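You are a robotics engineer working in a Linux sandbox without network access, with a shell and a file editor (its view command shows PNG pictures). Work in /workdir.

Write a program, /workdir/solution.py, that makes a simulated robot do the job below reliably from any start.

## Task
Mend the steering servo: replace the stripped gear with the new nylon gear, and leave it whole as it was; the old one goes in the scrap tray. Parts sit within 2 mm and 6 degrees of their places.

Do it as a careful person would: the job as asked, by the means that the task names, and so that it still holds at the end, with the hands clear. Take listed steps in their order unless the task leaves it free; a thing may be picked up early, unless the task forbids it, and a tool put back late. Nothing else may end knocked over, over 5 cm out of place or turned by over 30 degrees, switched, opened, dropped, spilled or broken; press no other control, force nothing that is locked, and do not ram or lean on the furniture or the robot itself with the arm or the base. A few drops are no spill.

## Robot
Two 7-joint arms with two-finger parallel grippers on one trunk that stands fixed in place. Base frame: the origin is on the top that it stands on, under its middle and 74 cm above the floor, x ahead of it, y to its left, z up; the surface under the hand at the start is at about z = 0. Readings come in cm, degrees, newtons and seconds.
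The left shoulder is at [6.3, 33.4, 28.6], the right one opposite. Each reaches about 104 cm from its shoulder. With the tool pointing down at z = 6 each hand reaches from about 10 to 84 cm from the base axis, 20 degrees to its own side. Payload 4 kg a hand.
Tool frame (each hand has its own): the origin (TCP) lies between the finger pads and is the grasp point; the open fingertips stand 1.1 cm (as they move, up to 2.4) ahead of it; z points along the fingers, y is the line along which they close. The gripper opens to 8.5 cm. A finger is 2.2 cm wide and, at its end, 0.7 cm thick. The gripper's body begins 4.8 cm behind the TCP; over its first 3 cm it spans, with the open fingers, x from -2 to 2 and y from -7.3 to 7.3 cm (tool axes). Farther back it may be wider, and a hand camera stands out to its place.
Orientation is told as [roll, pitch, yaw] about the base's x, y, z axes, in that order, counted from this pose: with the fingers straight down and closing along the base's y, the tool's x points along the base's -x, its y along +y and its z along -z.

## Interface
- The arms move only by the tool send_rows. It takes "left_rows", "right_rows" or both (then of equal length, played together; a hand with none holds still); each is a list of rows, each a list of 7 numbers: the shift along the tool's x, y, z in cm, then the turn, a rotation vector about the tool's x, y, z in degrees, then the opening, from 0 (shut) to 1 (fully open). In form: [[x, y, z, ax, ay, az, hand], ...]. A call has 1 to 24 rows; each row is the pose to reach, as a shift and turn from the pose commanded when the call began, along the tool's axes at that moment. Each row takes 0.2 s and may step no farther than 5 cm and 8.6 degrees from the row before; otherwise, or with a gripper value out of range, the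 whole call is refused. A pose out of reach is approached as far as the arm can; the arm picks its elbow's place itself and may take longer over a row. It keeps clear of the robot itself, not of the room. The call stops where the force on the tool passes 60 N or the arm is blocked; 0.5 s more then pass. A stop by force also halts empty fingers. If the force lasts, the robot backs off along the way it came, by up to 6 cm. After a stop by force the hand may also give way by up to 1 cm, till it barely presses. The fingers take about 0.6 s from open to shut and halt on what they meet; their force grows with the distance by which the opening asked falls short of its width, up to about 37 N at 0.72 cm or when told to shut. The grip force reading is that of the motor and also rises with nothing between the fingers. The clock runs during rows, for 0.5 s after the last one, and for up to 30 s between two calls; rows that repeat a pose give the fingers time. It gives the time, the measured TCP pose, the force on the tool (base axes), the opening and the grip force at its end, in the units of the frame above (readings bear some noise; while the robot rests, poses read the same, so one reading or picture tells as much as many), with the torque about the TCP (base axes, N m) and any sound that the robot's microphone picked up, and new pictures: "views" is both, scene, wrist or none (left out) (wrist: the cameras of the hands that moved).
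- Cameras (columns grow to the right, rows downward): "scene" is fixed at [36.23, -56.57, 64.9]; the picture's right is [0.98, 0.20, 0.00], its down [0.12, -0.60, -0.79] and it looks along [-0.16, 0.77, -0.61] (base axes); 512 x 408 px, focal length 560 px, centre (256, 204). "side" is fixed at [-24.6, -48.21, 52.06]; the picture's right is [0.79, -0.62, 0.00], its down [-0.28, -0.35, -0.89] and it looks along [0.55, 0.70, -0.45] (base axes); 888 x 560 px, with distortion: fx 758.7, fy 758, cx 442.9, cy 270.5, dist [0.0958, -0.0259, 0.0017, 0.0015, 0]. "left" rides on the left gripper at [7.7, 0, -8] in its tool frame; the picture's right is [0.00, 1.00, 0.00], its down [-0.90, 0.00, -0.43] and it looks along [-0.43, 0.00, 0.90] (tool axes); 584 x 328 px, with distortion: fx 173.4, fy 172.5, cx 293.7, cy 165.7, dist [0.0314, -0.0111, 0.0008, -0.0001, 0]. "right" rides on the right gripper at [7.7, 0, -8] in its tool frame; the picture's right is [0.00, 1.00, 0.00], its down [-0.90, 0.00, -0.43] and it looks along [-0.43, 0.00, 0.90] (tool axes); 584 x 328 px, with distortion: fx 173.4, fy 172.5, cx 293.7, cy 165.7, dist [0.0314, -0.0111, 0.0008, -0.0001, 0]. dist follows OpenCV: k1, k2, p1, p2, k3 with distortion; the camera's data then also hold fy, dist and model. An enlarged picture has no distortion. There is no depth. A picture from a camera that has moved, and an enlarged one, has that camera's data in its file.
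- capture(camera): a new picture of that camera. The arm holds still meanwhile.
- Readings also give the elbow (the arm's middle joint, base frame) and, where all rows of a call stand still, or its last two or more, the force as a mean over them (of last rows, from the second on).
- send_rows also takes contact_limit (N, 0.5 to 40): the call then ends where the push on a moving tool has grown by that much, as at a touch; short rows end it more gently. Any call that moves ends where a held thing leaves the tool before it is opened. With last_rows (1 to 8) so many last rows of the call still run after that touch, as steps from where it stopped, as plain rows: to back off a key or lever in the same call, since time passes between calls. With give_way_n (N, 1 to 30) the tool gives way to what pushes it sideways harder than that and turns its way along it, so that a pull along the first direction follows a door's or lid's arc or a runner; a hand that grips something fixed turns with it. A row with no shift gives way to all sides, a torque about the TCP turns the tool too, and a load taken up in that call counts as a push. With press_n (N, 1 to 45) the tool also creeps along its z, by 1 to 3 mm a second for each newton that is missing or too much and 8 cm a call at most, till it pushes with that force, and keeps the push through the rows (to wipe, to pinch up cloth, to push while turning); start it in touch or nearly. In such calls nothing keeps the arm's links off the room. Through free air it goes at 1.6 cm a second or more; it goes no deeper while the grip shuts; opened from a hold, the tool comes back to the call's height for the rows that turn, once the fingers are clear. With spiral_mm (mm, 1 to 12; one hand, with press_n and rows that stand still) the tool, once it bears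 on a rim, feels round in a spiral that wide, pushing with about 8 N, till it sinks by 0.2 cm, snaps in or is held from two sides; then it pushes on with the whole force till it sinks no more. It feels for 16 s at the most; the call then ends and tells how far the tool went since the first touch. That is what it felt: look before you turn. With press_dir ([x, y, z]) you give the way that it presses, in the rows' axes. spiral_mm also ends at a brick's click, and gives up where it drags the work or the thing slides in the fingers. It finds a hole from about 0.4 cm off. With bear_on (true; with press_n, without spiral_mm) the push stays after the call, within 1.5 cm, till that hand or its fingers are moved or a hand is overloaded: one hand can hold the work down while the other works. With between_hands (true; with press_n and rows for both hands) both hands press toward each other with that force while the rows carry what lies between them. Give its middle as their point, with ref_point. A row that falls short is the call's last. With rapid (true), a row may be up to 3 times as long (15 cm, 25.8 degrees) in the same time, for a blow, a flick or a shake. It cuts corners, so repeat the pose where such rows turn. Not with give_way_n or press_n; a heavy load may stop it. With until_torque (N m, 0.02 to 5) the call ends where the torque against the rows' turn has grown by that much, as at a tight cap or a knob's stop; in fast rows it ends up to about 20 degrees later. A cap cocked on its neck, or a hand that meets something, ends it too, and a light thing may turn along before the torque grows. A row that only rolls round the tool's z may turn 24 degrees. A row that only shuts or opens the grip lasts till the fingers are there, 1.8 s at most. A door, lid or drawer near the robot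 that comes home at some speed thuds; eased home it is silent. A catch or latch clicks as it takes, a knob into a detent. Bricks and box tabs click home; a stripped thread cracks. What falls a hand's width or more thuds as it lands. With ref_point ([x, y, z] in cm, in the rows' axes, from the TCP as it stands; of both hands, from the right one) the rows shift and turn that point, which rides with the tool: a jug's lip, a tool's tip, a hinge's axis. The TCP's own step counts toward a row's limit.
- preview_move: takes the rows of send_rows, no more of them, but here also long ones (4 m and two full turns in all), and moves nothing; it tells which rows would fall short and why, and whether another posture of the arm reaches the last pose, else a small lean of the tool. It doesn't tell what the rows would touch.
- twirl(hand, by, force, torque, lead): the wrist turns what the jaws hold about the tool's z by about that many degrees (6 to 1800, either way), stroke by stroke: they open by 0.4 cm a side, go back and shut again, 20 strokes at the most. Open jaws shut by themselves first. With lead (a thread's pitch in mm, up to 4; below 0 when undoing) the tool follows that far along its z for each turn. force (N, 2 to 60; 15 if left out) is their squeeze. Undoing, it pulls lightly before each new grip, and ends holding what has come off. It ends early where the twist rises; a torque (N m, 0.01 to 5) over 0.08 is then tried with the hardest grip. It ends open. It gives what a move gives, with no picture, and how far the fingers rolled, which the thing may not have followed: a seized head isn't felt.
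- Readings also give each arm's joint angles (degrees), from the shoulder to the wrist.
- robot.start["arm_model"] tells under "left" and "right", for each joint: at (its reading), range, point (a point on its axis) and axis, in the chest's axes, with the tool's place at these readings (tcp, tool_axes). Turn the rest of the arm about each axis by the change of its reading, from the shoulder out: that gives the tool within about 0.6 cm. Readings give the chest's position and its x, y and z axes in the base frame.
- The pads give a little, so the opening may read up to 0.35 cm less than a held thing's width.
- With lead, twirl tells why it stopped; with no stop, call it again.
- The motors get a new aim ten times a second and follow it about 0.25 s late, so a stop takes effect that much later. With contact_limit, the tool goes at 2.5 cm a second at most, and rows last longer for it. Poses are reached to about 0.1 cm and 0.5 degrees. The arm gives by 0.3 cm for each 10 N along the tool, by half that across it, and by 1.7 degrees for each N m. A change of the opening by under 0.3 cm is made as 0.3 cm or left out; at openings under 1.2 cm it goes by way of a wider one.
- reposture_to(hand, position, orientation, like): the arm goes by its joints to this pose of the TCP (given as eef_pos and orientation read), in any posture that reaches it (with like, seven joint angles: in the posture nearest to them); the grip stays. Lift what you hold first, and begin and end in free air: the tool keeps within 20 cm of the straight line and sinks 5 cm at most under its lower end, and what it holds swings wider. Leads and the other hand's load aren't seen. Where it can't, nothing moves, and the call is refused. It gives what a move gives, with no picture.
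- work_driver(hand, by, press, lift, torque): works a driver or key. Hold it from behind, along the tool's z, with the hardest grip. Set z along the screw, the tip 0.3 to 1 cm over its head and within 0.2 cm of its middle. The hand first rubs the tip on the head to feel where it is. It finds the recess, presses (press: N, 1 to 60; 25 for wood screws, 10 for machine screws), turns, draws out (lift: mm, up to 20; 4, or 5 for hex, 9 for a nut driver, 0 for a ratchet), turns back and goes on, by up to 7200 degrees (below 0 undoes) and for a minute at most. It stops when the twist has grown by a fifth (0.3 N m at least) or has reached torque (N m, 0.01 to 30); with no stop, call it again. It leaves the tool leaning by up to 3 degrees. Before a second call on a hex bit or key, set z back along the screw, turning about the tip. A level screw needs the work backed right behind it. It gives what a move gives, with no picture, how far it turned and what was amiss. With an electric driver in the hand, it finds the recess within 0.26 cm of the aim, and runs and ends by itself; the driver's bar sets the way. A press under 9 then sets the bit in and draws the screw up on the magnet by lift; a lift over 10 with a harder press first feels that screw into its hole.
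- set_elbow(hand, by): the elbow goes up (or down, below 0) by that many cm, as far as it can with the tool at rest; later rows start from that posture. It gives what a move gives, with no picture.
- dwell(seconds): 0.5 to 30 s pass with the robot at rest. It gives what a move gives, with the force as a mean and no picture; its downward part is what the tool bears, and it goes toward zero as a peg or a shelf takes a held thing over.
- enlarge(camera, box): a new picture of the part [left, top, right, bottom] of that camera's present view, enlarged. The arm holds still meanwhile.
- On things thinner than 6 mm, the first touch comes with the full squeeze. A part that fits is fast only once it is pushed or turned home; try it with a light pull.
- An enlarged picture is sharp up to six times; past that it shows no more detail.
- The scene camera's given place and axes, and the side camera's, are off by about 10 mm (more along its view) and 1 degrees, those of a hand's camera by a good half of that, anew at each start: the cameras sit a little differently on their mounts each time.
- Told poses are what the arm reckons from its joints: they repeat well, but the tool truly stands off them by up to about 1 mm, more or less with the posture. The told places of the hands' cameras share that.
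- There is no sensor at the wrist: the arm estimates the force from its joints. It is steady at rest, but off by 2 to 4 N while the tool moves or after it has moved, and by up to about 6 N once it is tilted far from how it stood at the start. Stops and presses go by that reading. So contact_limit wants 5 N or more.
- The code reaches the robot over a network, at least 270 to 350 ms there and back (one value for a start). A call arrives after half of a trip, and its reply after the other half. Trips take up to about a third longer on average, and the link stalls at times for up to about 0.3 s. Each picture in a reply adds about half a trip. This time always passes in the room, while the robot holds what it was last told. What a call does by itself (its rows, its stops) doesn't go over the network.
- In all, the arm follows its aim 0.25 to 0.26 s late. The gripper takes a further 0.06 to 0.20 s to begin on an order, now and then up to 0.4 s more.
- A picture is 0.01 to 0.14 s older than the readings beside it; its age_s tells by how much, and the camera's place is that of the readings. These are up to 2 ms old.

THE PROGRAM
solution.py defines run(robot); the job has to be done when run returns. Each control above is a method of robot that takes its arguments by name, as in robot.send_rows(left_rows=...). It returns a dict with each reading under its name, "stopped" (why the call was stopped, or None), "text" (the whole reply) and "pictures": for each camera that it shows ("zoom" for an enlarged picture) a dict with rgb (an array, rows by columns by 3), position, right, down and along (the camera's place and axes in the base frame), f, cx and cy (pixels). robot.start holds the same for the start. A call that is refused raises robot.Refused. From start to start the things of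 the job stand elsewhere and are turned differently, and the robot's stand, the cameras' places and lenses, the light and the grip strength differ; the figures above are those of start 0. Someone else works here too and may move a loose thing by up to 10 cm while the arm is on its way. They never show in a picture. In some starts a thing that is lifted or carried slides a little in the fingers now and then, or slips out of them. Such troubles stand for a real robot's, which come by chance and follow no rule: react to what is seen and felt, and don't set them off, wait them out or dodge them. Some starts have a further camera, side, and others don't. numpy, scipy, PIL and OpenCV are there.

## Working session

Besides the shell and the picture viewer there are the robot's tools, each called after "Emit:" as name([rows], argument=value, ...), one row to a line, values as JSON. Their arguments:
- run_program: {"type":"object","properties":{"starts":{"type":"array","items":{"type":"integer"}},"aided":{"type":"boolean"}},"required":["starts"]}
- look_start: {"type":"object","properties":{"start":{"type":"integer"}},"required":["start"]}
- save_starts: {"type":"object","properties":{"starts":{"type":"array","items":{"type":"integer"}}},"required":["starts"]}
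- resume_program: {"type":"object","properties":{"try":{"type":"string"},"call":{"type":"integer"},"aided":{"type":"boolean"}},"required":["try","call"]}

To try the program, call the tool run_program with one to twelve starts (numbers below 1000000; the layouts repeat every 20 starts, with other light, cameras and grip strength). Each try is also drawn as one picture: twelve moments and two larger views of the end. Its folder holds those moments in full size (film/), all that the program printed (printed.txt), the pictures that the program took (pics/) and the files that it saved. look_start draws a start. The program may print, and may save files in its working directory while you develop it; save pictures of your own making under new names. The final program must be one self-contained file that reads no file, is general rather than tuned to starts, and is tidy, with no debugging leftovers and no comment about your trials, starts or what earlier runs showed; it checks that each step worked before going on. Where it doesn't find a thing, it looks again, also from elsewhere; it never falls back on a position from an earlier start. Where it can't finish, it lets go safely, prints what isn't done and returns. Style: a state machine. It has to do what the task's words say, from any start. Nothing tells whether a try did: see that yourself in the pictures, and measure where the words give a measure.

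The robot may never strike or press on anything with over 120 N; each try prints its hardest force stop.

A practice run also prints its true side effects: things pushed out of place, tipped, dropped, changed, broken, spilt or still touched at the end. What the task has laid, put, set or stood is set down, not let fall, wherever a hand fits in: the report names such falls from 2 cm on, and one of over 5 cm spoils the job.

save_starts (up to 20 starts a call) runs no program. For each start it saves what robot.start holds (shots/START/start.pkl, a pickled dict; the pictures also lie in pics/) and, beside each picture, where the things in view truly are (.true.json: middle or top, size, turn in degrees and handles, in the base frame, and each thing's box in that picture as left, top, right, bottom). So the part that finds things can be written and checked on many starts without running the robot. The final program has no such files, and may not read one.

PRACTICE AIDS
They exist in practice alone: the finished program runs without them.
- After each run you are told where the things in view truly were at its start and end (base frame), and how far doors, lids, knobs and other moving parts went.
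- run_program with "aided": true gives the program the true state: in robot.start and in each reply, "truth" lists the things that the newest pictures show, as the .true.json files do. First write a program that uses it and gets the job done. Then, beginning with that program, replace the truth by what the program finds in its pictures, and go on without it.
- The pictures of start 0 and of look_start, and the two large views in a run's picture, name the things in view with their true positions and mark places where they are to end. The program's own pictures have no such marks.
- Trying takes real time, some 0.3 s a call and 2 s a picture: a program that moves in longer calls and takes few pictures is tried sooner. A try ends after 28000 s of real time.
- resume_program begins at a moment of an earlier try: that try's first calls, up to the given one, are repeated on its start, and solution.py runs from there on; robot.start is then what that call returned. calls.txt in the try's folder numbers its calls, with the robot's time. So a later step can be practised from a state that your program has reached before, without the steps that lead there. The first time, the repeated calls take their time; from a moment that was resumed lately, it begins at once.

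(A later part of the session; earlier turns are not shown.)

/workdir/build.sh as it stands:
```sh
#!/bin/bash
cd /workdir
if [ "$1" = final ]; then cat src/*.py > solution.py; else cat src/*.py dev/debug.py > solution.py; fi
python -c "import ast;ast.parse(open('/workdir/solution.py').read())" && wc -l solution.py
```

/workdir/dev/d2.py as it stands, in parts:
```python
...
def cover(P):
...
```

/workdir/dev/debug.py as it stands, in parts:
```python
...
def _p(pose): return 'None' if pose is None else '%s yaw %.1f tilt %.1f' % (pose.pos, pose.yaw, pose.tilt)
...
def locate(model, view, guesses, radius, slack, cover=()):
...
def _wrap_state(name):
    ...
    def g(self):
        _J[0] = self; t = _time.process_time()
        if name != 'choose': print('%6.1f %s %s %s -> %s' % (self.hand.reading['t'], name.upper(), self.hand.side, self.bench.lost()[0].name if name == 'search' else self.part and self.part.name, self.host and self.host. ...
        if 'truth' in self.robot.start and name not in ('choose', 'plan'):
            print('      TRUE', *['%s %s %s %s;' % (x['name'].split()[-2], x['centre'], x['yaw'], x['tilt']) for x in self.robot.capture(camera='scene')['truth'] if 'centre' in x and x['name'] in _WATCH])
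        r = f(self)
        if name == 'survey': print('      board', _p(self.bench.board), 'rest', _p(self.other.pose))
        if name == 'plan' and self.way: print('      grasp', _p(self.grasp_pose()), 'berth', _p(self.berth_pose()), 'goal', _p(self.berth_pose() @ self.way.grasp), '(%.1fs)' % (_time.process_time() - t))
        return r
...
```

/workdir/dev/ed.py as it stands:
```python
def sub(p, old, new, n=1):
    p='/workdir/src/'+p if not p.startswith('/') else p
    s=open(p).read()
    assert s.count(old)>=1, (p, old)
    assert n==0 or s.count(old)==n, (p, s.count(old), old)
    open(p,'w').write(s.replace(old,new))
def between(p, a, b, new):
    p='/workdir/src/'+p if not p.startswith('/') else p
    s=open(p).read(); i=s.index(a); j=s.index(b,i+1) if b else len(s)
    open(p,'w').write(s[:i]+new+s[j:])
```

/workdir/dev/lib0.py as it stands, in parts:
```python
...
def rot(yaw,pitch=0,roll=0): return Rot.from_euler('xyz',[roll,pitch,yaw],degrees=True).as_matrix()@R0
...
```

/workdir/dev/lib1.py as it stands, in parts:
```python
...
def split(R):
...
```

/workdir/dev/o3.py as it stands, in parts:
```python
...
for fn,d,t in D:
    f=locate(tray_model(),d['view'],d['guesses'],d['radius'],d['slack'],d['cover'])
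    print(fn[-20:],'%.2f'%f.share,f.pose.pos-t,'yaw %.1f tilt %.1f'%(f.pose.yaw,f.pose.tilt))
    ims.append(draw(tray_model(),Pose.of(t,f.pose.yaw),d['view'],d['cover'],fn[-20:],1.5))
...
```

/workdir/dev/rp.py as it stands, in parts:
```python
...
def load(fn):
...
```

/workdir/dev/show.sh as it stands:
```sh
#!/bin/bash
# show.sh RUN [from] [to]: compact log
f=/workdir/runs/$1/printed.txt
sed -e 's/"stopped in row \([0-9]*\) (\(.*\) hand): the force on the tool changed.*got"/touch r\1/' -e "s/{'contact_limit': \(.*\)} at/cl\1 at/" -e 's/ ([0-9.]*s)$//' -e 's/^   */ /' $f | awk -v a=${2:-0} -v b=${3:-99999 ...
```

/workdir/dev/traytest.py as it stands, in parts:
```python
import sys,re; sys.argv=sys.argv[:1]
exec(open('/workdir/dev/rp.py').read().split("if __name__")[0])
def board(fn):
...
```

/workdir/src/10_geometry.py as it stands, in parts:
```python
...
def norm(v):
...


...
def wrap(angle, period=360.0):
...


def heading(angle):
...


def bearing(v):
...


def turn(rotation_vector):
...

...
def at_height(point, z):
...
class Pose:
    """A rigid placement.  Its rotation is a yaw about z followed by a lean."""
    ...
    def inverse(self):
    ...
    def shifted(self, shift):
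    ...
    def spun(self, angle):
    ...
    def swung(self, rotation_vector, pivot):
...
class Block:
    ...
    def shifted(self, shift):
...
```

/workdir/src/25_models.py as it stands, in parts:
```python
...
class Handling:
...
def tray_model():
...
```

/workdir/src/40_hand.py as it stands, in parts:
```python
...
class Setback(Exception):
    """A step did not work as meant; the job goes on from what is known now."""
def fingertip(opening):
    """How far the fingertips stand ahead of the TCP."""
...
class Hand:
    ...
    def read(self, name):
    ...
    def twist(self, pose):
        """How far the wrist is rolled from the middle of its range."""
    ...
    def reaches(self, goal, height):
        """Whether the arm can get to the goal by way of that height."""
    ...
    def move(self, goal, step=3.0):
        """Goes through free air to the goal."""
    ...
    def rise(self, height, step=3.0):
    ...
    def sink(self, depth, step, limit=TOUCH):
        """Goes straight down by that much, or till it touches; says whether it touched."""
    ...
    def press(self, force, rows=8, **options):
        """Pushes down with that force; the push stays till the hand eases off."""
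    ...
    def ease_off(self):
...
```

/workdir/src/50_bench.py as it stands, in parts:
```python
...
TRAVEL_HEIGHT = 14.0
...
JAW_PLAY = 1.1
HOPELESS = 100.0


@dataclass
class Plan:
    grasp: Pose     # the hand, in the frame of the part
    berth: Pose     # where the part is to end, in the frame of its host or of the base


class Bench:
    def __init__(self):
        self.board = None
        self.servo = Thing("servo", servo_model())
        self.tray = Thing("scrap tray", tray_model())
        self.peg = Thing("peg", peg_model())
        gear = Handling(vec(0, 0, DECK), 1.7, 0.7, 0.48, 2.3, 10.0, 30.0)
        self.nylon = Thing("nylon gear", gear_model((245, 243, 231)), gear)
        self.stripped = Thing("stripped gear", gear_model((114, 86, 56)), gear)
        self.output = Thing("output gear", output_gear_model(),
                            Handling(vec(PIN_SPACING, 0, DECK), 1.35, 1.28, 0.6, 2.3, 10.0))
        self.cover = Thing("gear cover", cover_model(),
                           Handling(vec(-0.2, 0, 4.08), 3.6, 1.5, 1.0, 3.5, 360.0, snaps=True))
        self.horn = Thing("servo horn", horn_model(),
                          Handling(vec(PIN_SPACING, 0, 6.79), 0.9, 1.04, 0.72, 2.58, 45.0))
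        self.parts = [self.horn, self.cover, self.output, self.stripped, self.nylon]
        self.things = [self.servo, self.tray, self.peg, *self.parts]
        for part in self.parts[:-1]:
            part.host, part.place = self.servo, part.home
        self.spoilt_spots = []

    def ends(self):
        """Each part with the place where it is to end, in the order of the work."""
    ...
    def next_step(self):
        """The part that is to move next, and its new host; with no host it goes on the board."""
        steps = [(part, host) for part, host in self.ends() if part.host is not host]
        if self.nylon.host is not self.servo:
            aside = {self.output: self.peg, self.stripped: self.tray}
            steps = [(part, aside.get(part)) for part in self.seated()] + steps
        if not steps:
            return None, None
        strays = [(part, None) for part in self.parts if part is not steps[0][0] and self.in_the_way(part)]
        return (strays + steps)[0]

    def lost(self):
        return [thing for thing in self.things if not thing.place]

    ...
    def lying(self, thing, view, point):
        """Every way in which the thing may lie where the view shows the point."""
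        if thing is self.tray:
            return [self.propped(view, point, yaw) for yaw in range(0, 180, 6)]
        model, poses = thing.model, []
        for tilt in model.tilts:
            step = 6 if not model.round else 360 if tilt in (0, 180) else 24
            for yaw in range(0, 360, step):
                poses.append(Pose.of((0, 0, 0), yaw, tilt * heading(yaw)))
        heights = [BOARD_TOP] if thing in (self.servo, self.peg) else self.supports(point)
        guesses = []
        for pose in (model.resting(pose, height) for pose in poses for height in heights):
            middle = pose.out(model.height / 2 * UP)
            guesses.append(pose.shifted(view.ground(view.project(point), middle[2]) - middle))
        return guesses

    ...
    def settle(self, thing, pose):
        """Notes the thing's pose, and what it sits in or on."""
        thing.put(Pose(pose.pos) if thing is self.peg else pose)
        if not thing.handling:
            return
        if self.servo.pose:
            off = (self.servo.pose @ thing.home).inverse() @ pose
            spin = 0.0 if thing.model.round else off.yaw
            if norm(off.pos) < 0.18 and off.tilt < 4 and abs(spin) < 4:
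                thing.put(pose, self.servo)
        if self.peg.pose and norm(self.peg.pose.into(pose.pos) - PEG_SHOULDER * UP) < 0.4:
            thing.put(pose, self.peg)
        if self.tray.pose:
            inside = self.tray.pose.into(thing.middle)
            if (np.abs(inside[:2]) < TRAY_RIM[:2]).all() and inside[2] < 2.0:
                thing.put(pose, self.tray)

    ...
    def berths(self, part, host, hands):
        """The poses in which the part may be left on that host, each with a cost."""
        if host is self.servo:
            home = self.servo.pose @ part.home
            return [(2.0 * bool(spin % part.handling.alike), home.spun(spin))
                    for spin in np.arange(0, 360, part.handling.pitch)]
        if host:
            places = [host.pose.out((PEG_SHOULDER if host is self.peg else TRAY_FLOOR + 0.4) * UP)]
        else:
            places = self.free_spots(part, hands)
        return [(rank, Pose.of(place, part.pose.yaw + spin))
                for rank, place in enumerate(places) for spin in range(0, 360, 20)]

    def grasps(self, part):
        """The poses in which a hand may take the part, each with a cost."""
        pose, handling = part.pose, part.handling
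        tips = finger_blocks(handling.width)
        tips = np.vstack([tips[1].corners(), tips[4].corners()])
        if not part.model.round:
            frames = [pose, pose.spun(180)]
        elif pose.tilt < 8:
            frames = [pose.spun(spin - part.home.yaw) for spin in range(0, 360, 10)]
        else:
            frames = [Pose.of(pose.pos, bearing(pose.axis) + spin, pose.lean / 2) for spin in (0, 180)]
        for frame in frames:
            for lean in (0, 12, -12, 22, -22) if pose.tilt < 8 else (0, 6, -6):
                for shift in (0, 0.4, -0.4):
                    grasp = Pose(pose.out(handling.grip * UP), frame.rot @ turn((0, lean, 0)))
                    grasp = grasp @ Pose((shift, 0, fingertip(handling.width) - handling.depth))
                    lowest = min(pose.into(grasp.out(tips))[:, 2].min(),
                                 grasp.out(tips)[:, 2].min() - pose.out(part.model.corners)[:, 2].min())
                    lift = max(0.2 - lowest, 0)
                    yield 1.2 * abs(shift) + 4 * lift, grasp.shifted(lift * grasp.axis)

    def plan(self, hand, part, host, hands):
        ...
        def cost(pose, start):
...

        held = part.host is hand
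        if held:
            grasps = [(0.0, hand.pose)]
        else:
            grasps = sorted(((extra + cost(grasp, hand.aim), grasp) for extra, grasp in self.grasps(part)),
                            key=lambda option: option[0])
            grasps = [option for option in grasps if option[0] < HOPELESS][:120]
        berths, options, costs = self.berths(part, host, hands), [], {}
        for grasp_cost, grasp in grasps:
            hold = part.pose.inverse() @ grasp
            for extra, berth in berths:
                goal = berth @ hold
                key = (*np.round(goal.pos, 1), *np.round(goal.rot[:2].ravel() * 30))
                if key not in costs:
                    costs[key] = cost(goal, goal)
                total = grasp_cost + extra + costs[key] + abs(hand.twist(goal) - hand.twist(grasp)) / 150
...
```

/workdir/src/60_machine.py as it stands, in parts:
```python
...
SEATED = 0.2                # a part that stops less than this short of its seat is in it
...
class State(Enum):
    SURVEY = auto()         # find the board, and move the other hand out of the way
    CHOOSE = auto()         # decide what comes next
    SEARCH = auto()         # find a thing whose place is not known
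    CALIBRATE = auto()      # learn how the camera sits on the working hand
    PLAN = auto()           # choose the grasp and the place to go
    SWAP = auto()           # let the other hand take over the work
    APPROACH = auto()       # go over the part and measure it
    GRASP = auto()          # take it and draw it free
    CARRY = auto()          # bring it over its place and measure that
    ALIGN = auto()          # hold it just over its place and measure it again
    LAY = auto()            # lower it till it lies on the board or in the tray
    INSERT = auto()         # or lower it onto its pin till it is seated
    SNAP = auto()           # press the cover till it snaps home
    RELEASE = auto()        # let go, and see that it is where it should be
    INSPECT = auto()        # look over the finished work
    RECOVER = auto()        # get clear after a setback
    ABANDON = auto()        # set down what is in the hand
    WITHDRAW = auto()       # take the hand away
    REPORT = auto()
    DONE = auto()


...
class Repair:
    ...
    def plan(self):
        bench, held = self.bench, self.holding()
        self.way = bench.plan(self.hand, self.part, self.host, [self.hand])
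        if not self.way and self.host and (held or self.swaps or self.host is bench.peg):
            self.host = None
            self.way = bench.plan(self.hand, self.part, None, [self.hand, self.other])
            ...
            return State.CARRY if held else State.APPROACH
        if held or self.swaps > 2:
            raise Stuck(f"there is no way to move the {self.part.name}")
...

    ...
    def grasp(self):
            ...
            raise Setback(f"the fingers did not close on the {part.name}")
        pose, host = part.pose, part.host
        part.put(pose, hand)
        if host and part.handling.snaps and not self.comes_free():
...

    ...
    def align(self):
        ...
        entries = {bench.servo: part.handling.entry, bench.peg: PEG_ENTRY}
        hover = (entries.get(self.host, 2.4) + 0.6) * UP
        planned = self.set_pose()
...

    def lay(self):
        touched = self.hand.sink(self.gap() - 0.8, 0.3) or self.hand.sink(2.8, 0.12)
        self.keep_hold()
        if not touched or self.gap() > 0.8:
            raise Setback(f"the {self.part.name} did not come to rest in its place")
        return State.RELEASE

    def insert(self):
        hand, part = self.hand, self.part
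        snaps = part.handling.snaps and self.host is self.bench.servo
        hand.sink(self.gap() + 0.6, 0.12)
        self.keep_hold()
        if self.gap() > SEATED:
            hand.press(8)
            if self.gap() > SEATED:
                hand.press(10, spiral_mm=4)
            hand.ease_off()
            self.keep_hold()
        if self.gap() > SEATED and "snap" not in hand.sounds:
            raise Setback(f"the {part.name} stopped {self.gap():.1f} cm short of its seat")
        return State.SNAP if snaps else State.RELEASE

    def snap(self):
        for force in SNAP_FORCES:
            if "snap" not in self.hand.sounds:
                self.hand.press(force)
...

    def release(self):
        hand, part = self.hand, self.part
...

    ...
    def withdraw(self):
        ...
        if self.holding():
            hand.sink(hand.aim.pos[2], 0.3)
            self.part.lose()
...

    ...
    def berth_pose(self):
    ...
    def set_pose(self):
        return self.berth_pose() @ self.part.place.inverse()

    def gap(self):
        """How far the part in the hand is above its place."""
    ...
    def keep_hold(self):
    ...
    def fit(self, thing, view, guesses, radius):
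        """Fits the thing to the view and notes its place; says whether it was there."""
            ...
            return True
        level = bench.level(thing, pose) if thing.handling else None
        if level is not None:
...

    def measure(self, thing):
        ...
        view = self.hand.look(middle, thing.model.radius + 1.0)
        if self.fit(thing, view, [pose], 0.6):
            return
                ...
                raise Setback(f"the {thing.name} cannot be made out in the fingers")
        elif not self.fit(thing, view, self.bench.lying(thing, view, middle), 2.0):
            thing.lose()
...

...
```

View /tmp/m.png

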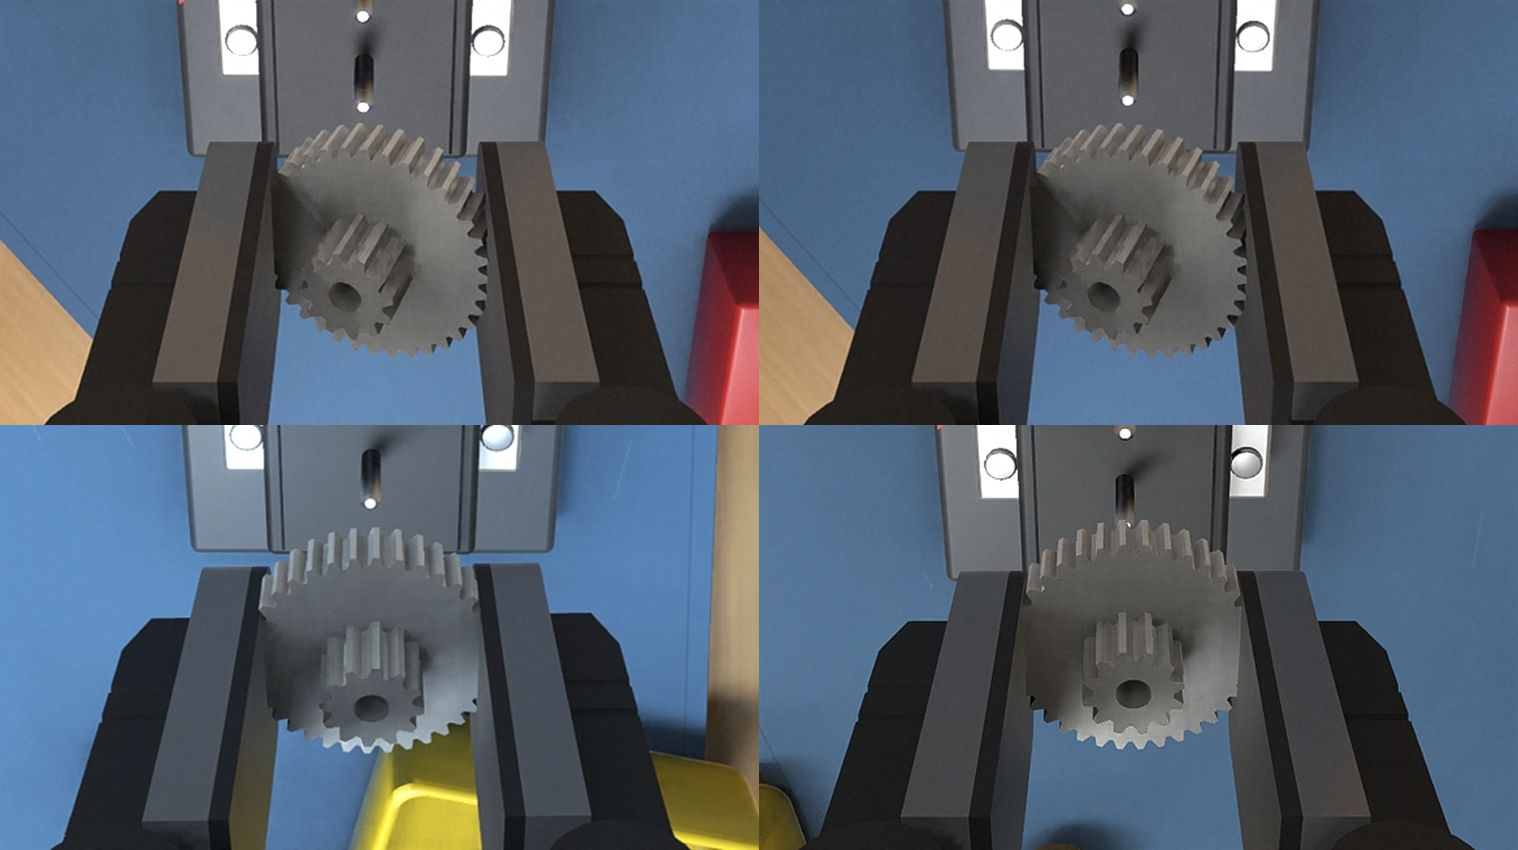

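```bash
cd /workdir && python - <<'E'
import sys; sys.path.insert(0,'/workdir/dev')
from ed import *
B='50_bench.py'; M='60_machine.py'
sub(B,'''HOPELESS = 100.0
''','''HOPELESS = 100.0
TRAY_CREEP = (24.0, 48.0)   # a tray that has crept round by this much is turned back
TRAY_TURN = 20.0
''')
sub(B,'''    berth: Pose     # where the part is to end, in the frame of its host or of the base
''','''    berth: Pose     # where the part is to end, in the frame of its host or of the base
    lift: float     # how far short of that the hand has to stop, for the fingers' sake
''')
sub(B,'''tray_model())''','''tray_model(),
                          Handling(vec(0, 0, 0), 0.5, 2.1, 0.6, 0.32, 360.0))''')
sub(B,'''        self.spoilt_spots = []
''','''        self.spoilt_spots = []
        self.tray_at_first = None
''')
sub(B,'''        if not steps:
            return None, None
''','''        if not steps:
            return self.tray if self.tray_turn() else None, None
''')
sub(B,'''    def lost(self):''','''    def tray_turn(self):
        """How far to turn the tray back: tipped over the board's edge, it creeps during the work."""
        first, now = self.tray_at_first, self.tray.pose
        angle = wrap(first.yaw - now.yaw, 180)
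        crept = norm(first.pos - now.pos) < 4.5 and TRAY_CREEP[0] < abs(angle) < TRAY_CREEP[1]
        return np.copysign(TRAY_TURN, angle) if crept else 0.0

    def lost(self):''')
sub(B,'''        if not thing.handling:
            return
''','''        if thing is self.tray:
            self.tray_at_first = self.tray_at_first or pose
        if thing not in self.parts:
            return
''')
sub(B,'''        if host is self.servo:
            home =''','''        if part is self.tray:
            return [(0.0, part.pose.spun(self.tray_turn()))]
        if host is self.servo:
            home =''')
between(B,'''        if not part.model.round:
            frames''','''                    lowest = min(''','''        centre, tipped = pose.out(handling.grip * UP), part.model.round and pose.tilt > 8
        if part is self.tray:
            frames = [pose @ Pose.of(at_height(TRAY_RIM * heading(wall), handling.grip), wall + spin)
                      for wall in range(0, 360, 90) for spin in (90, -90)]
        elif tipped:
            frames = [Pose.of(centre, bearing(pose.axis) + spin, pose.lean / 2) for spin in (0, 180)]
        else:
            spins = np.arange(0, 360, 10) - part.home.yaw if part.model.round else (0, 180)
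            frames = [Pose(centre, pose.spun(spin).rot) for spin in spins]
        for frame in frames:
            for lean in (0, 6, -6) if tipped else (0, 12, -12, 22, -22):
                for shift in (0, 0.4, -0.4):
                    grasp = frame @ Pose(rot=turn((0, lean, 0)))
                    grasp = grasp @ Pose((shift, 0, fingertip(handling.width) - handling.depth))
''')
between(B,'''        berths, options, costs = self.berths''',None,'''        firm = not held or (part.handling.snaps and host is self.servo)
        berths = [(extra + 4 * lift, berth, lift) for extra, berth in self.berths(part, host, hands)
                  for lift in ((0.0,) if firm else (0.0, 0.3, 0.6, 0.9))]
        options, costs = [], {}
        for grasp_cost, grasp in grasps:
            hold = part.pose.inverse() @ grasp
            for extra, berth, lift in berths:
                goal = berth.shifted(lift * UP) @ hold
                key = (*np.round(goal.pos, 1), *np.round(goal.rot[:2].ravel() * 30))
                if key not in costs:
                    costs[key] = cost(goal, goal)
                total = grasp_cost + extra + costs[key] + abs(hand.twist(goal) - hand.twist(grasp)) / 150
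                options.append((total, grasp, goal, Plan(hold, berth, lift)))
        for total, grasp, goal, way in sorted(options, key=lambda option: option[0]):
            if total > HOPELESS:
                break
            if (held or hand.reaches(grasp, TRAVEL_HEIGHT)) and hand.reaches(goal, TRAVEL_HEIGHT):
                way.berth = host.pose.inverse() @ way.berth if host else way.berth
                return way
        return None
''')
sub(M,'''    RELEASE = auto() ''','''    TURN = auto()           # turn the tray back, if it has crept round
    RELEASE = auto() ''')
between(M,'''        self.way = bench.plan(self.hand, self.part, self.host, [self.hand])''','''        if held or self.swaps > 2''','''        hosts = [self.host]
        if held and self.part is bench.output:
            hosts.append(bench.peg)
        if held or self.swaps or self.host is bench.peg:
            hosts.append(None)
        for host in dict.fromkeys(hosts):
            hands = [self.hand] if host is self.host else [self.hand, self.other]
            self.way = bench.plan(self.hand, self.part, host, hands)
            if self.way:
                self.host = host
                return State.CARRY if held else State.APPROACH
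''')
sub(M,'''        pose, host = part.pose, part.host
''','''        if part is self.bench.tray:
            return State.TURN
        pose, host = part.pose, part.host
''')
between(M,'''    def lay(self):''','''    def snap(self):''','''    def lay(self):
        hand = self.hand
        rocks = bool(self.host) and self.host.pose.tilt > 3
        touched = hand.sink(self.gap() - 0.4, 0.2) or rocks or hand.sink(2.4, 0.12)
        self.keep_hold()
        if not touched or self.gap() > 0.8:
            raise Setback(f"the {self.part.name} did not come to rest in its place")
        return State.RELEASE

    def insert(self):
        hand, part = self.hand, self.part
        snaps = part.handling.snaps and self.host is self.bench.servo
        hand.sink(self.gap() + (0.0 if self.way.lift else 0.6), 0.12)
        self.keep_hold()
        if self.gap() > SEATED:
            hand.press(8)
            if self.gap() > SEATED:
                hand.press(10, spiral_mm=3)
            hand.ease_off()
            self.keep_hold()
        if self.gap() > SEATED and "snap" not in hand.sounds:
            raise Setback(f"the {part.name} stopped {self.gap():.1f} cm short of its seat")
        return State.SNAP if snaps else State.RELEASE

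''')
sub(M,'''    def release(self):''','''    def turn(self):
        hand, tray = self.hand, self.bench.tray
        goal = hand.aim.swung(self.bench.tray_turn() * tray.pose.axis, tray.pose.pos)
        hand.rise(hand.aim.pos[2] + tray.handling.entry, 0.2)
        hand.move(goal.shifted(tray.handling.entry * UP), 0.2)
        hand.move(goal.shifted(0.2 * UP), 0.2)
        return State.RELEASE

    def release(self):''')
sub(M,'''        return self.berth_pose() @ self.part.place.inverse()''','''        return self.berth_pose().shifted(self.way.lift * UP) @ self.part.place.inverse()''')
sub(M,'''        hover = (entries.get(self.host, 2.4) + 0.6) * UP''','''        hover = (entries.get(self.host, 2.4) + 0.6 - self.way.lift) * UP''')
sub(M,'''if thing.handling else None''','''if thing in bench.parts else None''')
between(M,'''        if self.fit(thing, view, [pose], 0.6):''','''        elif not self.fit(thing, view, self.bench.lying''','''        if thing is not self.bench.tray and self.fit(thing, view, [pose], 0.6):
            return
        if thing.host is self.hand:
            axes, grip = self.hand.pose.rot, pose.out(thing.handling.grip * UP)
            guesses = [pose.swung(axes @ vec(roll, pitch, 0), grip)
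                       for roll in range(-24, 25, 8) for pitch in range(-40, 41, 8)]
            if not self.fit(thing, view, guesses, 1.5) and self.host in (self.bench.servo, self.bench.peg):
                self.host = None
                raise Setback(f"the {thing.name} cannot be made out in the fingers")
''')
sub(M,'hand.sink(hand.aim.pos[2], 0.3)','hand.sink(hand.aim.pos[2], 0.2)')
E
cat >> dev/debug.py <<'E'
_LOG = open('log.txt', 'w'); _stdprint = print
def print(*a):
    _stdprint(*a, file=_LOG, flush=True)
    if not str(a[0]).startswith(' ') and not str(a[0])[0].isdigit(): _stdprint(*a)
E
sed -i 's#f=/workdir/runs/$1/printed.txt#f=/workdir/runs/$1/log.txt; [ -f $f ] || f=/workdir/runs/$1/printed.txt#' dev/show.sh
sed -i "s/'goal', _p(self.berth_pose() @ self.way.grasp),/'goal', _p(self.berth_pose() @ self.way.grasp), 'lift', self.way.lift,/" dev/debug.py
cat > /tmp/t.py <<'E'
import sys; sys.argv=sys.argv[:1]
exec(open('/workdir/dev/rp.py').read().split("if __name__")[0])
for n in (38,41,44,47,50):
    d=load('/workdir/runs/017_start101/L%03d.pkl'%n); pose=d['guesses'][0]; axes=d['view'].cover[0][0].rot; grip=pose.out(0.7*UP)
    g=[pose.swung(axes @ vec(roll, pitch, 0), grip) for roll in range(-24, 25, 8) for pitch in range(-40, 41, 8)]
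    t=time.time(); f=locate(d['model'],d['view'],g,1.5,FREE,d['cover']); q=d['view'].cover[0][0].inverse()@f.pose
    print('%.2f'%f.share,_p(q),q.lean,time.time()-t)
E
python /tmp/t.py; ./build.sh
```

```text
0.76 [-0.3   0.3  -2.19] yaw 162.6 tilt 20.1 [20.1  -0.42  0.  ] 0.3581721782684326
0.73 [-0.31  0.32 -2.27] yaw 162.6 tilt 20.1 [20.08 -0.4   0.  ] 0.35675978660583496
0.76 [-0.3   0.32 -2.25] yaw 162.6 tilt 20.2 [20.15 -0.42  0.  ] 0.35293149948120117
0.74 [-0.34  0.32 -2.23] yaw 162.6 tilt 20.2 [20.17 -0.4   0.  ] 0.3422362804412842
0.73 [-0.29  0.33 -2.26] yaw 162.6 tilt 20.2 [20.21 -0.42  0.  ] 0.34920334815979004
1719 solution.py
```

```bash
cd /workdir && python - <<'E'
import sys; sys.path.insert(0,'/workdir/dev')
from ed import *
M='60_machine.py'
sub(M,'    TURN = auto()           #','    STRAIGHTEN = auto()     #')
sub(M,'State.TURN','State.STRAIGHTEN')
sub(M,'def turn(self):','def straighten(self):')
E
./build.sh
```

```text
1719 solution.py
```

Emit:
run_program(starts=[101,105,109,113,118,100,102,108,112,114,115,116])

```text
start 101: the program ran to its end; ended at 404 s after 274 calls; force stops 0; side effects: none; picture: runs/023_start101/film.png
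truly, at the start (base frame, cm): steering servo middle [35.2, 24.0, 4.2], turned -164.0 degrees; nylon gear middle [20.5, 1.9, 1.9], turned 172.0 degrees; gear cover middle [35.4, 24.0, 6.5], turned -164.0 degrees; blue servo horn middle [33.6, 23.5, 8.5], turned -164.0 degrees; scrap tray top [7.1, 8.2, 1.5], turned -55.0 degrees; leaflet middle [44.6, 1.8, 13.3], turned -137.0 degrees; repair board middle [26.2, 16.6, 1.4], turned -132.0 degrees; scrap tray middle [7.1, 8.2, 2.4], turned -55.0 degrees; teal club t-shirt middle [62.4, 51.0, 4.3], its own corners (two of the hem, then the upper outer ends) [[70.8, 60.3, 0.9], [62.2, 48.4, 0.2], [61.9, 65.3, 0.3], [72.7, 52.3, 0.1]], the middle of its top edge [51.2, 43.8, 1.1], 13% lying open
truly, at the end (base frame, cm): steering servo middle [35.2, 23.9, 4.2], turned -163.0 degrees; nylon gear middle [35.2, 23.9, 6.3], turned 166.0 degrees; gear cover middle [35.4, 23.9, 6.5], turned -163.0 degrees; blue servo horn middle [33.6, 23.4, 8.5], turned -163.0 degrees; stripped gear middle [7.1, 8.1, 2.3], turned -144.0 degrees; scrap tray top [7.1, 8.2, 1.5], turned -55.0 degrees; repair board middle [26.2, 16.6, 1.4], turned -132.0 degrees; leaflet middle [44.6, 1.8, 13.3], turned -137.0 degrees; scrap tray middle [7.1, 8.2, 2.4], turned -55.0 degrees; teal club t-shirt middle [62.4, 51.0, 4.3], its own corners (two of the hem, then the upper outer ends) [[70.8, 60.3, 0.9], [62.2, 48.4, 0.2], [61.9, 65.3, 0.3], [72.7, 52.3, 0.1]], the middle of its top edge [51.2, 43.8, 1.1], 13% lying open
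The servo is mended.

start 105: the program ran to its end; ended at 391 s after 258 calls; force stops 0; side effects: none; picture: runs/023_start105/film.png
truly, at the start (base frame, cm): steering servo middle [32.1, 7.8, 4.2], turned -143.0 degrees; nylon gear middle [24.7, 12.2, 1.9], turned -45.0 degrees; gear cover middle [32.3, 8.0, 6.5], turned -143.0 degrees; blue servo horn middle [30.8, 6.8, 8.5], turned -143.0 degrees; scrap tray top [22.9, -4.1, 1.5], turned -66.0 degrees; leaflet middle [45.9, -8.2, 13.3], turned -133.0 degrees; teal club t-shirt middle [62.4, 43.9, 4.3], its own corners (two of the hem, then the upper outer ends) [[70.8, 53.2, 0.9], [62.2, 41.3, 0.2], [61.9, 58.2, 0.3], [72.7, 45.3, 0.1]], the middle of its top edge [51.2, 36.7, 1.1], 13% lying open; scrap tray middle [22.9, -4.1, 2.4], turned -66.0 degrees; repair board middle [29.4, 9.3, 1.4], turned -137.0 degrees
truly, at the end (base frame, cm): steering servo middle [32.1, 7.8, 4.2], turned -142.0 degrees; brass gear middle [33.5, 8.8, 6.0], turned -143.0 degrees; nylon gear middle [32.1, 7.8, 6.3], turned -23.0 degrees; output gear middle [30.8, 6.8, 7.1], turned -142.0 degrees; gear cover middle [40.3, 16.2, 2.4], turned -143.0 degrees; blue servo horn middle [30.2, 18.8, 1.8], turned -143.0 degrees; stripped gear middle [22.9, -4.1, 2.3], turned -162.0 degrees; scrap tray top [22.9, -4.1, 1.5], turned -66.0 degrees; leaflet middle [45.9, -8.2, 13.3], turned -133.0 degrees; scrap tray middle [22.9, -4.1, 2.4], turned -66.0 degrees
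CARRY: the right hand did not get where it was sent
PLAN: there is no way to move the gear cover
Not done: the gear cover is not in the servo; the servo horn is not in the servo

start 109: the program ran to its end; ended at 662 s after 388 calls; force stops 0; side effects: none; picture: runs/023_start109/film.png
truly, at the start (base frame, cm): steering servo middle [30.5, 13.5, 4.2], turned -126.0 degrees; nylon gear middle [20.1, -9.3, 1.9], turned 2.0 degrees; gear cover middle [30.6, 13.7, 6.5], turned -126.0 degrees; blue servo horn middle [29.5, 12.2, 8.5], turned -126.0 degrees; scrap tray top [13.6, 1.6, 1.1], turned 114.0 degrees; leaflet middle [53.6, 7.2, 13.3], turned -90.0 degrees; repair board middle [27.3, 6.5, 1.4], turned -100.0 degrees; teal club t-shirt middle [28.2, 60.2, 4.3], its own corners (two of the hem, then the upper outer ends) [[27.5, 72.7, 0.9], [29.8, 58.2, 0.2], [17.6, 69.9, 0.3], [34.4, 68.4, 0.1]], the middle of its top edge [25.3, 47.2, 1.1], 13% lying open; scrap tray middle [13.5, 1.6, 2.0], turned 114.0 degrees
truly, at the end (base frame, cm): steering servo middle [30.6, 13.2, 4.2], turned -126.0 degrees; nylon gear middle [30.6, 13.2, 6.3], turned 25.0 degrees; gear cover middle [30.7, 13.4, 6.5], turned -126.0 degrees; blue servo horn middle [29.6, 11.9, 8.5], turned -125.0 degrees; stripped gear middle [11.5, 2.3, 1.7], turned -175.0 degrees; scrap tray top [13.2, 2.8, 1.0], turned 99.0 degrees; repair board middle [27.4, 6.5, 1.4], turned -100.0 degrees; leaflet middle [53.6, 7.2, 13.3], turned -90.0 degrees; scrap tray middle [13.1, 2.8, 1.9], turned 99.0 degrees; teal club t-shirt middle [28.2, 60.2, 4.3], its own corners (two of the hem, then the upper outer ends) [[27.5, 72.7, 0.9], [29.8, 58.2, 0.2], [17.6,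 69.9, 0.3], [34.4, 68.4, 0.1]], the middle of its top edge [25.3, 47.2, 1.1], 13% lying open
RELEASE: the stripped gear is not where it was
APPROACH: the nylon gear is not where it was
INSERT: the gear cover stopped 0.2 cm short of its seat
INSERT: the gear cover stopped 0.3 cm short of its seat
INSERT: the gear cover stopped 0.3 cm short of its seat
INSERT: the gear cover stopped 0.3 cm short of its seat
The servo is mended.

start 113: the program ran to its end; ended at 436 s after 296 calls; force stops 0; side effects: sv scrap was pushed out of place; picture: runs/023_start113/film.png
truly, at the start (base frame, cm): steering servo middle [26.7, 8.4, 4.2], turned -85.0 degrees; nylon gear middle [15.6, -5.9, 0.8], turned -14.0 degrees; gear cover middle [26.6, 8.6, 6.5], turned -85.0 degrees; blue servo horn middle [26.8, 6.8, 8.5], turned -85.0 degrees; scrap tray top [17.1, -15.9, 1.2], turned -117.0 degrees; leaflet middle [51.8, -2.0, 13.3], turned -89.0 degrees; repair board middle [25.7, -1.9, 1.4], turned -80.0 degrees; scrap tray middle [17.0, -16.0, 2.1], turned -117.0 degrees; teal club t-shirt middle [28.1, 50.2, 4.3], its own corners (two of the hem, then the upper outer ends) [[27.5, 62.7, 0.9], [29.7, 48.2, 0.2], [17.6, 59.9, 0.3], [34.4, 58.4, 0.1]], the middle of its top edge [25.3, 37.2, 1.1], 13% lying open
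truly, at the end (base frame, cm): steering servo middle [26.7, 8.5, 4.2], turned -85.0 degrees; nylon gear middle [26.7, 8.4, 6.3], turned 65.0 degrees; gear cover middle [26.7, 8.7, 6.5], turned -85.0 degrees; blue servo horn middle [26.8, 6.7, 8.5], turned -85.0 degrees; stripped gear middle [13.8, -17.8, 1.6], turned -132.0 degrees; scrap tray top [15.6, -17.5, 1.0], turned -83.0 degrees; repair board middle [25.8, -1.9, 1.4], turned -80.0 degrees; leaflet middle [51.8, -2.0, 13.3], turned -89.0 degrees; scrap tray middle [15.5, -17.5, 1.9], turned -83.0 degrees; teal club t-shirt middle [28.1, 50.2, 4.3], its own corners (two of the hem, then the upper outer ends) [[27.5, 62.7, 0.9], [29.7, 48.2, 0.2], [17.6, 59.9, 0.3], [34.4, 58.4, 0.1]], the middle of its top edge [25.3, 37.2, 1.1], 13% lying open
RELEASE: the stripped gear is not where it was
The servo is mended.

start 118: the program ran to its end; ended at 415 s after 284 calls; force stops 0; side effects: none; picture: runs/023_start118/film.png
truly, at the start (base frame, cm): steering servo middle [24.7, 5.5, 4.2], turned -82.0 degrees; nylon gear middle [25.4, -5.6, 1.9], turned 79.0 degrees; gear cover middle [24.7, 5.7, 6.5], turned -82.0 degrees; blue servo horn middle [24.9, 3.8, 8.5], turned -82.0 degrees; scrap tray top [13.1, -12.7, 1.2], turned -160.0 degrees; leaflet middle [54.5, 2.7, 13.3], turned -90.0 degrees; repair board middle [26.6, 0.9, 1.4], turned -97.0 degrees; scrap tray middle [12.9, -12.7, 2.0], turned -160.0 degrees; teal club t-shirt middle [28.1, 50.2, 4.3], its own corners (two of the hem, then the upper outer ends) [[27.5, 62.7, 0.9], [29.7, 48.2, 0.2], [17.6, 59.9, 0.3], [34.4, 58.4, 0.1]], the middle of its top edge [25.3, 37.2, 1.1], 13% lying open
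truly, at the end (base frame, cm): steering servo middle [24.7, 5.5, 4.2], turned -81.0 degrees; nylon gear middle [24.7, 5.5, 6.3], turned 99.0 degrees; gear cover middle [24.7, 5.7, 6.5], turned -82.0 degrees; blue servo horn middle [24.9, 3.8, 8.5], turned -81.0 degrees; stripped gear middle [10.6, -10.7, 1.7], turned -90.0 degrees; scrap tray top [11.5, -11.1, 1.0], turned 176.0 degrees; repair board middle [26.6, 0.9, 1.4], turned -97.0 degrees; scrap tray middle [11.4, -11.1, 1.9], turned 176.0 degrees; leaflet middle [54.5, 2.7, 13.3], turned -90.0 degrees; teal club t-shirt middle [28.1, 50.2, 4.3], its own corners (two of the hem, then the upper outer ends) [[27.5, 62.7, 0.9], [29.7, 48.2, 0.2], [17.6, 59.9, 0.3], [34.4, 58.4, 0.1]], the middle of its top edge [25.3, 37.2, 1.1], 13% lying open
The servo is mended.

start 100: the program ran to its end; ended at 409 s after 283 calls; force stops 0; side effects: none; picture: runs/023_start100/film.png
truly, at the start (base frame, cm): steering servo middle [27.2, 9.8, 4.2], turned -100.0 degrees; nylon gear middle [23.6, -11.6, 1.9], turned -4.0 degrees; gear cover middle [27.3, 10.0, 6.5], turned -100.0 degrees; blue servo horn middle [26.9, 8.1, 8.5], turned -100.0 degrees; scrap tray top [14.4, -2.9, 1.1], turned -15.0 degrees; leaflet middle [50.9, 12.0, 13.3], turned -94.0 degrees; repair board middle [25.9, 6.4, 1.4], turned -86.0 degrees; scrap tray middle [14.3, -2.9, 2.0], turned -15.0 degrees; teal club t-shirt middle [28.2, 60.2, 4.3], its own corners (two of the hem, then the upper outer ends) [[27.5, 72.7, 0.9], [29.8, 58.2, 0.2], [17.6, 69.9, 0.3], [34.4, 68.4, 0.1]], the middle of its top edge [25.3, 47.2, 1.1], 13% lying open
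truly, at the end (base frame, cm): steering servo middle [27.3, 9.6, 4.2], turned -99.0 degrees; nylon gear middle [27.3, 9.6, 6.3], turned 19.0 degrees; gear cover middle [27.3, 9.8, 6.5], turned -99.0 degrees; blue servo horn middle [27.1, 7.9, 8.5], turned -98.0 degrees; stripped gear middle [11.8, -4.3, 1.6], turned -95.0 degrees; scrap tray top [13.1, -4.0, 1.0], turned 1.0 degrees; repair board middle [25.9, 6.4, 1.4], turned -86.0 degrees; leaflet middle [50.9, 12.0, 13.3], turned -94.0 degrees; scrap tray middle [13.0, -4.0, 1.9], turned 1.0 degrees; teal club t-shirt middle [28.2, 60.2, 4.3], its own corners (two of the hem, then the upper outer ends) [[27.5, 72.7, 0.9], [29.8, 58.2, 0.2], [17.6, 69.9, 0.3], [34.4, 68.4, 0.1]], the middle of its top edge [25.3, 47.2, 1.1], 13% lying open
The servo is mended.

start 102: the program ran to its end; ended at 458 s after 297 calls; force stops 0; side effects: none; picture: runs/023_start102/film.png
truly, at the start (base frame, cm): steering servo middle [39.9, 14.8, 4.2], turned -132.0 degrees; nylon gear middle [30.4, 4.8, 1.9], turned 139.0 degrees; gear cover middle [40.0, 14.9, 6.5], turned -132.0 degrees; blue servo horn middle [38.7, 13.5, 8.5], turned -132.0 degrees; scrap tray top [23.0, -3.4, 1.5], turned -162.0 degrees; leaflet middle [49.5, -11.4, 13.3], turned -137.0 degrees; scrap tray middle [23.0, -3.4, 2.4], turned -162.0 degrees; repair board middle [36.0, 10.3, 1.4], turned -129.0 degrees; teal club t-shirt middle [69.5, 43.9, 4.3], its own corners (two of the hem, then the upper outer ends) [[77.9, 53.2, 0.9], [69.2, 41.3, 0.2], [69.0, 58.2, 0.3], [79.7, 45.3, 0.1]], the middle of its top edge [58.3, 36.7, 1.1], 13% lying open
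truly, at the end (base frame, cm): steering servo middle [39.9, 14.6, 4.2], turned -134.0 degrees; nylon gear middle [39.9, 14.6, 6.3], turned 166.0 degrees; gear cover middle [40.0, 14.8, 6.5], turned -134.0 degrees; blue servo horn middle [38.7, 13.4, 8.5], turned -134.0 degrees; stripped gear middle [23.1, -3.3, 2.3], turned -73.0 degrees; scrap tray top [23.0, -3.4, 1.5], turned -162.0 degrees; repair board middle [36.0, 10.3, 1.4], turned -129.0 degrees; leaflet middle [49.5, -11.4, 13.3], turned -137.0 degrees; scrap tray middle [23.0, -3.4, 2.4], turned -162.0 degrees
INSERT: the gear cover stopped 0.3 cm short of its seat
The servo is mended.

start 108: the program ran to its end; ended at 426 s after 283 calls; force stops 0; side effects: none; picture: runs/023_start108/film.png
truly, at the start (base frame, cm): steering servo middle [33.5, 20.2, 4.2], turned -138.0 degrees; nylon gear middle [19.6, 5.9, 0.9], turned -162.0 degrees; gear cover middle [33.6, 20.3, 6.5], turned -138.0 degrees; blue servo horn middle [32.2, 19.1, 8.5], turned -138.0 degrees; scrap tray top [33.0, 6.5, 1.5], turned -172.0 degrees; scrap tray middle [33.0, 6.5, 2.4], turned -172.0 degrees; repair board middle [31.4, 11.6, 1.4], turned -102.0 degrees; leaflet middle [58.4, 16.7, 13.3], turned -92.0 degrees; teal club t-shirt middle [33.2, 65.2, 4.3], its own corners (two of the hem, then the upper outer ends) [[32.5, 77.7, 0.9], [34.8, 63.2, 0.2], [22.6, 74.9, 0.3], [39.4, 73.4, 0.1]], the middle of its top edge [30.3, 52.2, 1.1], 13% lying open
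truly, at the end (base frame, cm): steering servo middle [33.5, 20.0, 4.2], turned -138.0 degrees; nylon gear middle [33.5, 20.0, 6.3], turned 72.0 degrees; gear cover middle [33.7, 20.2, 6.5], turned -138.0 degrees; blue servo horn middle [32.3, 18.9, 8.5], turned -138.0 degrees; stripped gear middle [33.1, 6.4, 2.3], turned -95.0 degrees; scrap tray top [33.0, 6.5, 1.5], turned -172.0 degrees; repair board middle [31.5, 11.6, 1.4], turned -102.0 degrees; scrap tray middle [33.0, 6.5, 2.4], turned -172.0 degrees; leaflet middle [58.4, 16.7, 13.3], turned -92.0 degrees
ALIGN: the stripped gear slid in the fingers
The servo is mended.

start 112: the program ran to its end; ended at 411 s after 276 calls; force stops 0; side effects: none; picture: runs/023_start112/film.png
truly, at the start (base frame, cm): steering servo middle [34.3, 14.0, 4.2], turned -136.0 degrees; nylon gear middle [21.4, 7.0, 1.9], turned 140.0 degrees; gear cover middle [34.4, 14.1, 6.5], turned -136.0 degrees; blue servo horn middle [33.1, 12.8, 8.5], turned -136.0 degrees; scrap tray top [28.0, -3.4, 1.5], turned 89.0 degrees; leaflet middle [51.6, -9.1, 13.3], turned -138.0 degrees; scrap tray middle [28.0, -3.4, 2.4], turned 89.0 degrees; repair board middle [32.8, 9.1, 1.4], turned -124.0 degrees; teal club t-shirt middle [69.5, 43.9, 4.3], its own corners (two of the hem, then the upper outer ends) [[77.9, 53.2, 0.9], [69.2, 41.3, 0.2], [69.0, 58.2, 0.3], [79.7, 45.3, 0.1]], the middle of its top edge [58.3, 36.7, 1.1], 13% lying open
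truly, at the end (base frame, cm): steering servo middle [34.3, 13.9, 4.2], turned -136.0 degrees; nylon gear middle [34.2, 13.9, 6.3], turned 80.0 degrees; gear cover middle [34.4, 14.1, 6.5], turned -136.0 degrees; blue servo horn middle [33.0, 12.7, 8.5], turned -136.0 degrees; stripped gear middle [28.1, -3.2, 2.3], turned -176.0 degrees; scrap tray top [28.0, -3.3, 1.5], turned 89.0 degrees; repair board middle [32.8, 9.2, 1.4], turned -124.0 degrees; scrap tray middle [28.0, -3.3, 2.4], turned 89.0 degrees; leaflet middle [51.6, -9.1, 13.3], turned -138.0 degrees
ALIGN: the right hand did not get where it was sent
The servo is mended.

start 114: the program ran to its end; ended at 402 s after 273 calls; force stops 0; side effects: none; picture: runs/023_start114/film.png
truly, at the start (base frame, cm): steering servo middle [29.3, 2.9, 4.2], turned -129.0 degrees; nylon gear middle [11.8, 3.9, 0.8], turned 175.0 degrees; gear cover middle [29.4, 3.0, 6.5], turned -129.0 degrees; blue servo horn middle [28.2, 1.6, 8.5], turned -129.0 degrees; scrap tray top [24.4, -11.9, 1.5], turned -52.0 degrees; leaflet middle [46.1, -13.6, 13.3], turned -135.0 degrees; teal club t-shirt middle [62.4, 36.8, 4.3], its own corners (two of the hem, then the upper outer ends) [[70.8, 46.1, 0.9], [62.2, 34.3, 0.2], [61.9, 51.2, 0.3], [72.7, 38.2, 0.1]], the middle of its top edge [51.2, 29.7, 1.1], 13% lying open; scrap tray middle [24.4, -11.9, 2.4], turned -52.0 degrees; repair board middle [28.9, 0.7, 1.4], turned -137.0 degrees
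truly, at the end (base frame, cm): steering servo middle [29.3, 2.8, 4.2], turned -130.0 degrees; gear cover middle [29.4, 3.0, 6.5], turned -130.0 degrees; blue servo horn middle [28.2, 1.5, 8.5], turned -130.0 degrees; stripped gear middle [24.5, -11.9, 2.3], turned -149.0 degrees; scrap tray top [24.4, -11.9, 1.5], turned -52.0 degrees; repair board middle [28.9, 0.7, 1.4], turned -137.0 degrees; leaflet middle [46.1, -13.6, 13.3], turned -135.0 degrees; scrap tray middle [24.4, -11.9, 2.4], turned -52.0 degrees
The servo is mended.

start 115: the program ran to its end; ended at 397 s after 274 calls; force stops 0; side effects: none; picture: runs/023_start115/film.png
truly, at the start (base frame, cm): steering servo middle [41.0, 11.2, 4.2], turned -129.0 degrees; nylon gear middle [22.3, 12.2, 0.8], turned -149.0 degrees; gear cover middle [41.1, 11.4, 6.5], turned -129.0 degrees; blue servo horn middle [39.9, 9.9, 8.5], turned -129.0 degrees; scrap tray top [29.8, -5.9, 1.5], turned -153.0 degrees; leaflet middle [51.9, -8.2, 13.3], turned -134.0 degrees; scrap tray middle [29.8, -5.9, 2.4], turned -153.0 degrees; teal club t-shirt middle [69.5, 43.9, 4.3], its own corners (two of the hem, then the upper outer ends) [[77.9, 53.2, 0.9], [69.2, 41.3, 0.2], [69.0, 58.2, 0.3], [79.7, 45.3, 0.1]], the middle of its top edge [58.3, 36.7, 1.1], 13% lying open; repair board middle [35.4, 7.3, 1.4], turned -132.0 degrees
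truly, at the end (base frame, cm): steering servo middle [40.9, 11.3, 4.2], turned -129.0 degrees; nylon gear middle [40.9, 11.3, 6.3], turned 141.0 degrees; gear cover middle [41.1, 11.4, 6.5], turned -129.0 degrees; blue servo horn middle [39.9, 10.0, 8.5], turned -130.0 degrees; stripped gear middle [29.8, -5.8, 2.3], turned -69.0 degrees; scrap tray top [29.8, -5.8, 1.5], turned -153.0 degrees; repair board middle [35.4, 7.3, 1.4], turned -132.0 degrees; leaflet middle [51.9, -8.2, 13.3], turned -134.0 degrees; scrap tray middle [29.8, -5.8, 2.4], turned -153.0 degrees
CARRY: the spot on the board is not free
The servo is mended.

start 116: the program ran to its end; ended at 404 s after 279 calls; force stops 0; side effects: none; picture: runs/023_start116/film.png
truly, at the start (base frame, cm): steering servo middle [38.2, 16.9, 4.2], turned -167.0 degrees; nylon gear middle [22.5, 14.4, 0.9], turned -16.0 degrees; gear cover middle [38.4, 16.9, 6.5], turned -167.0 degrees; blue servo horn middle [36.5, 16.5, 8.5], turned -167.0 degrees; scrap tray top [32.5, 3.1, 1.5], turned -80.0 degrees; leaflet middle [49.2, -10.6, 13.3], turned -138.0 degrees; scrap tray middle [32.5, 3.1, 2.4], turned -80.0 degrees; repair board middle [33.2, 11.7, 1.4], turned -125.0 degrees; teal club t-shirt middle [69.5, 43.9, 4.3], its own corners (two of the hem, then the upper outer ends) [[77.9, 53.2, 0.9], [69.2, 41.3, 0.2], [69.0, 58.2, 0.3], [79.7, 45.3, 0.1]], the middle of its top edge [58.3, 36.7, 1.1], 13% lying open
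truly, at the end (base frame, cm): steering servo middle [38.2, 16.8, 4.2], turned -167.0 degrees; nylon gear middle [38.2, 16.8, 6.3], turned 42.0 degrees; gear cover middle [38.4, 16.8, 6.5], turned -167.0 degrees; blue servo horn middle [36.5, 16.4, 8.5], turned -167.0 degrees; stripped gear middle [32.5, 3.1, 2.3], turned -167.0 degrees; scrap tray top [32.5, 3.1, 1.5], turned -80.0 degrees; repair board middle [33.3, 11.7, 1.4], turned -125.0 degrees; scrap tray middle [32.5, 3.1, 2.4], turned -80.0 degrees; leaflet middle [49.2, -10.6, 13.3], turned -138.0 degrees
The servo is mended.
```

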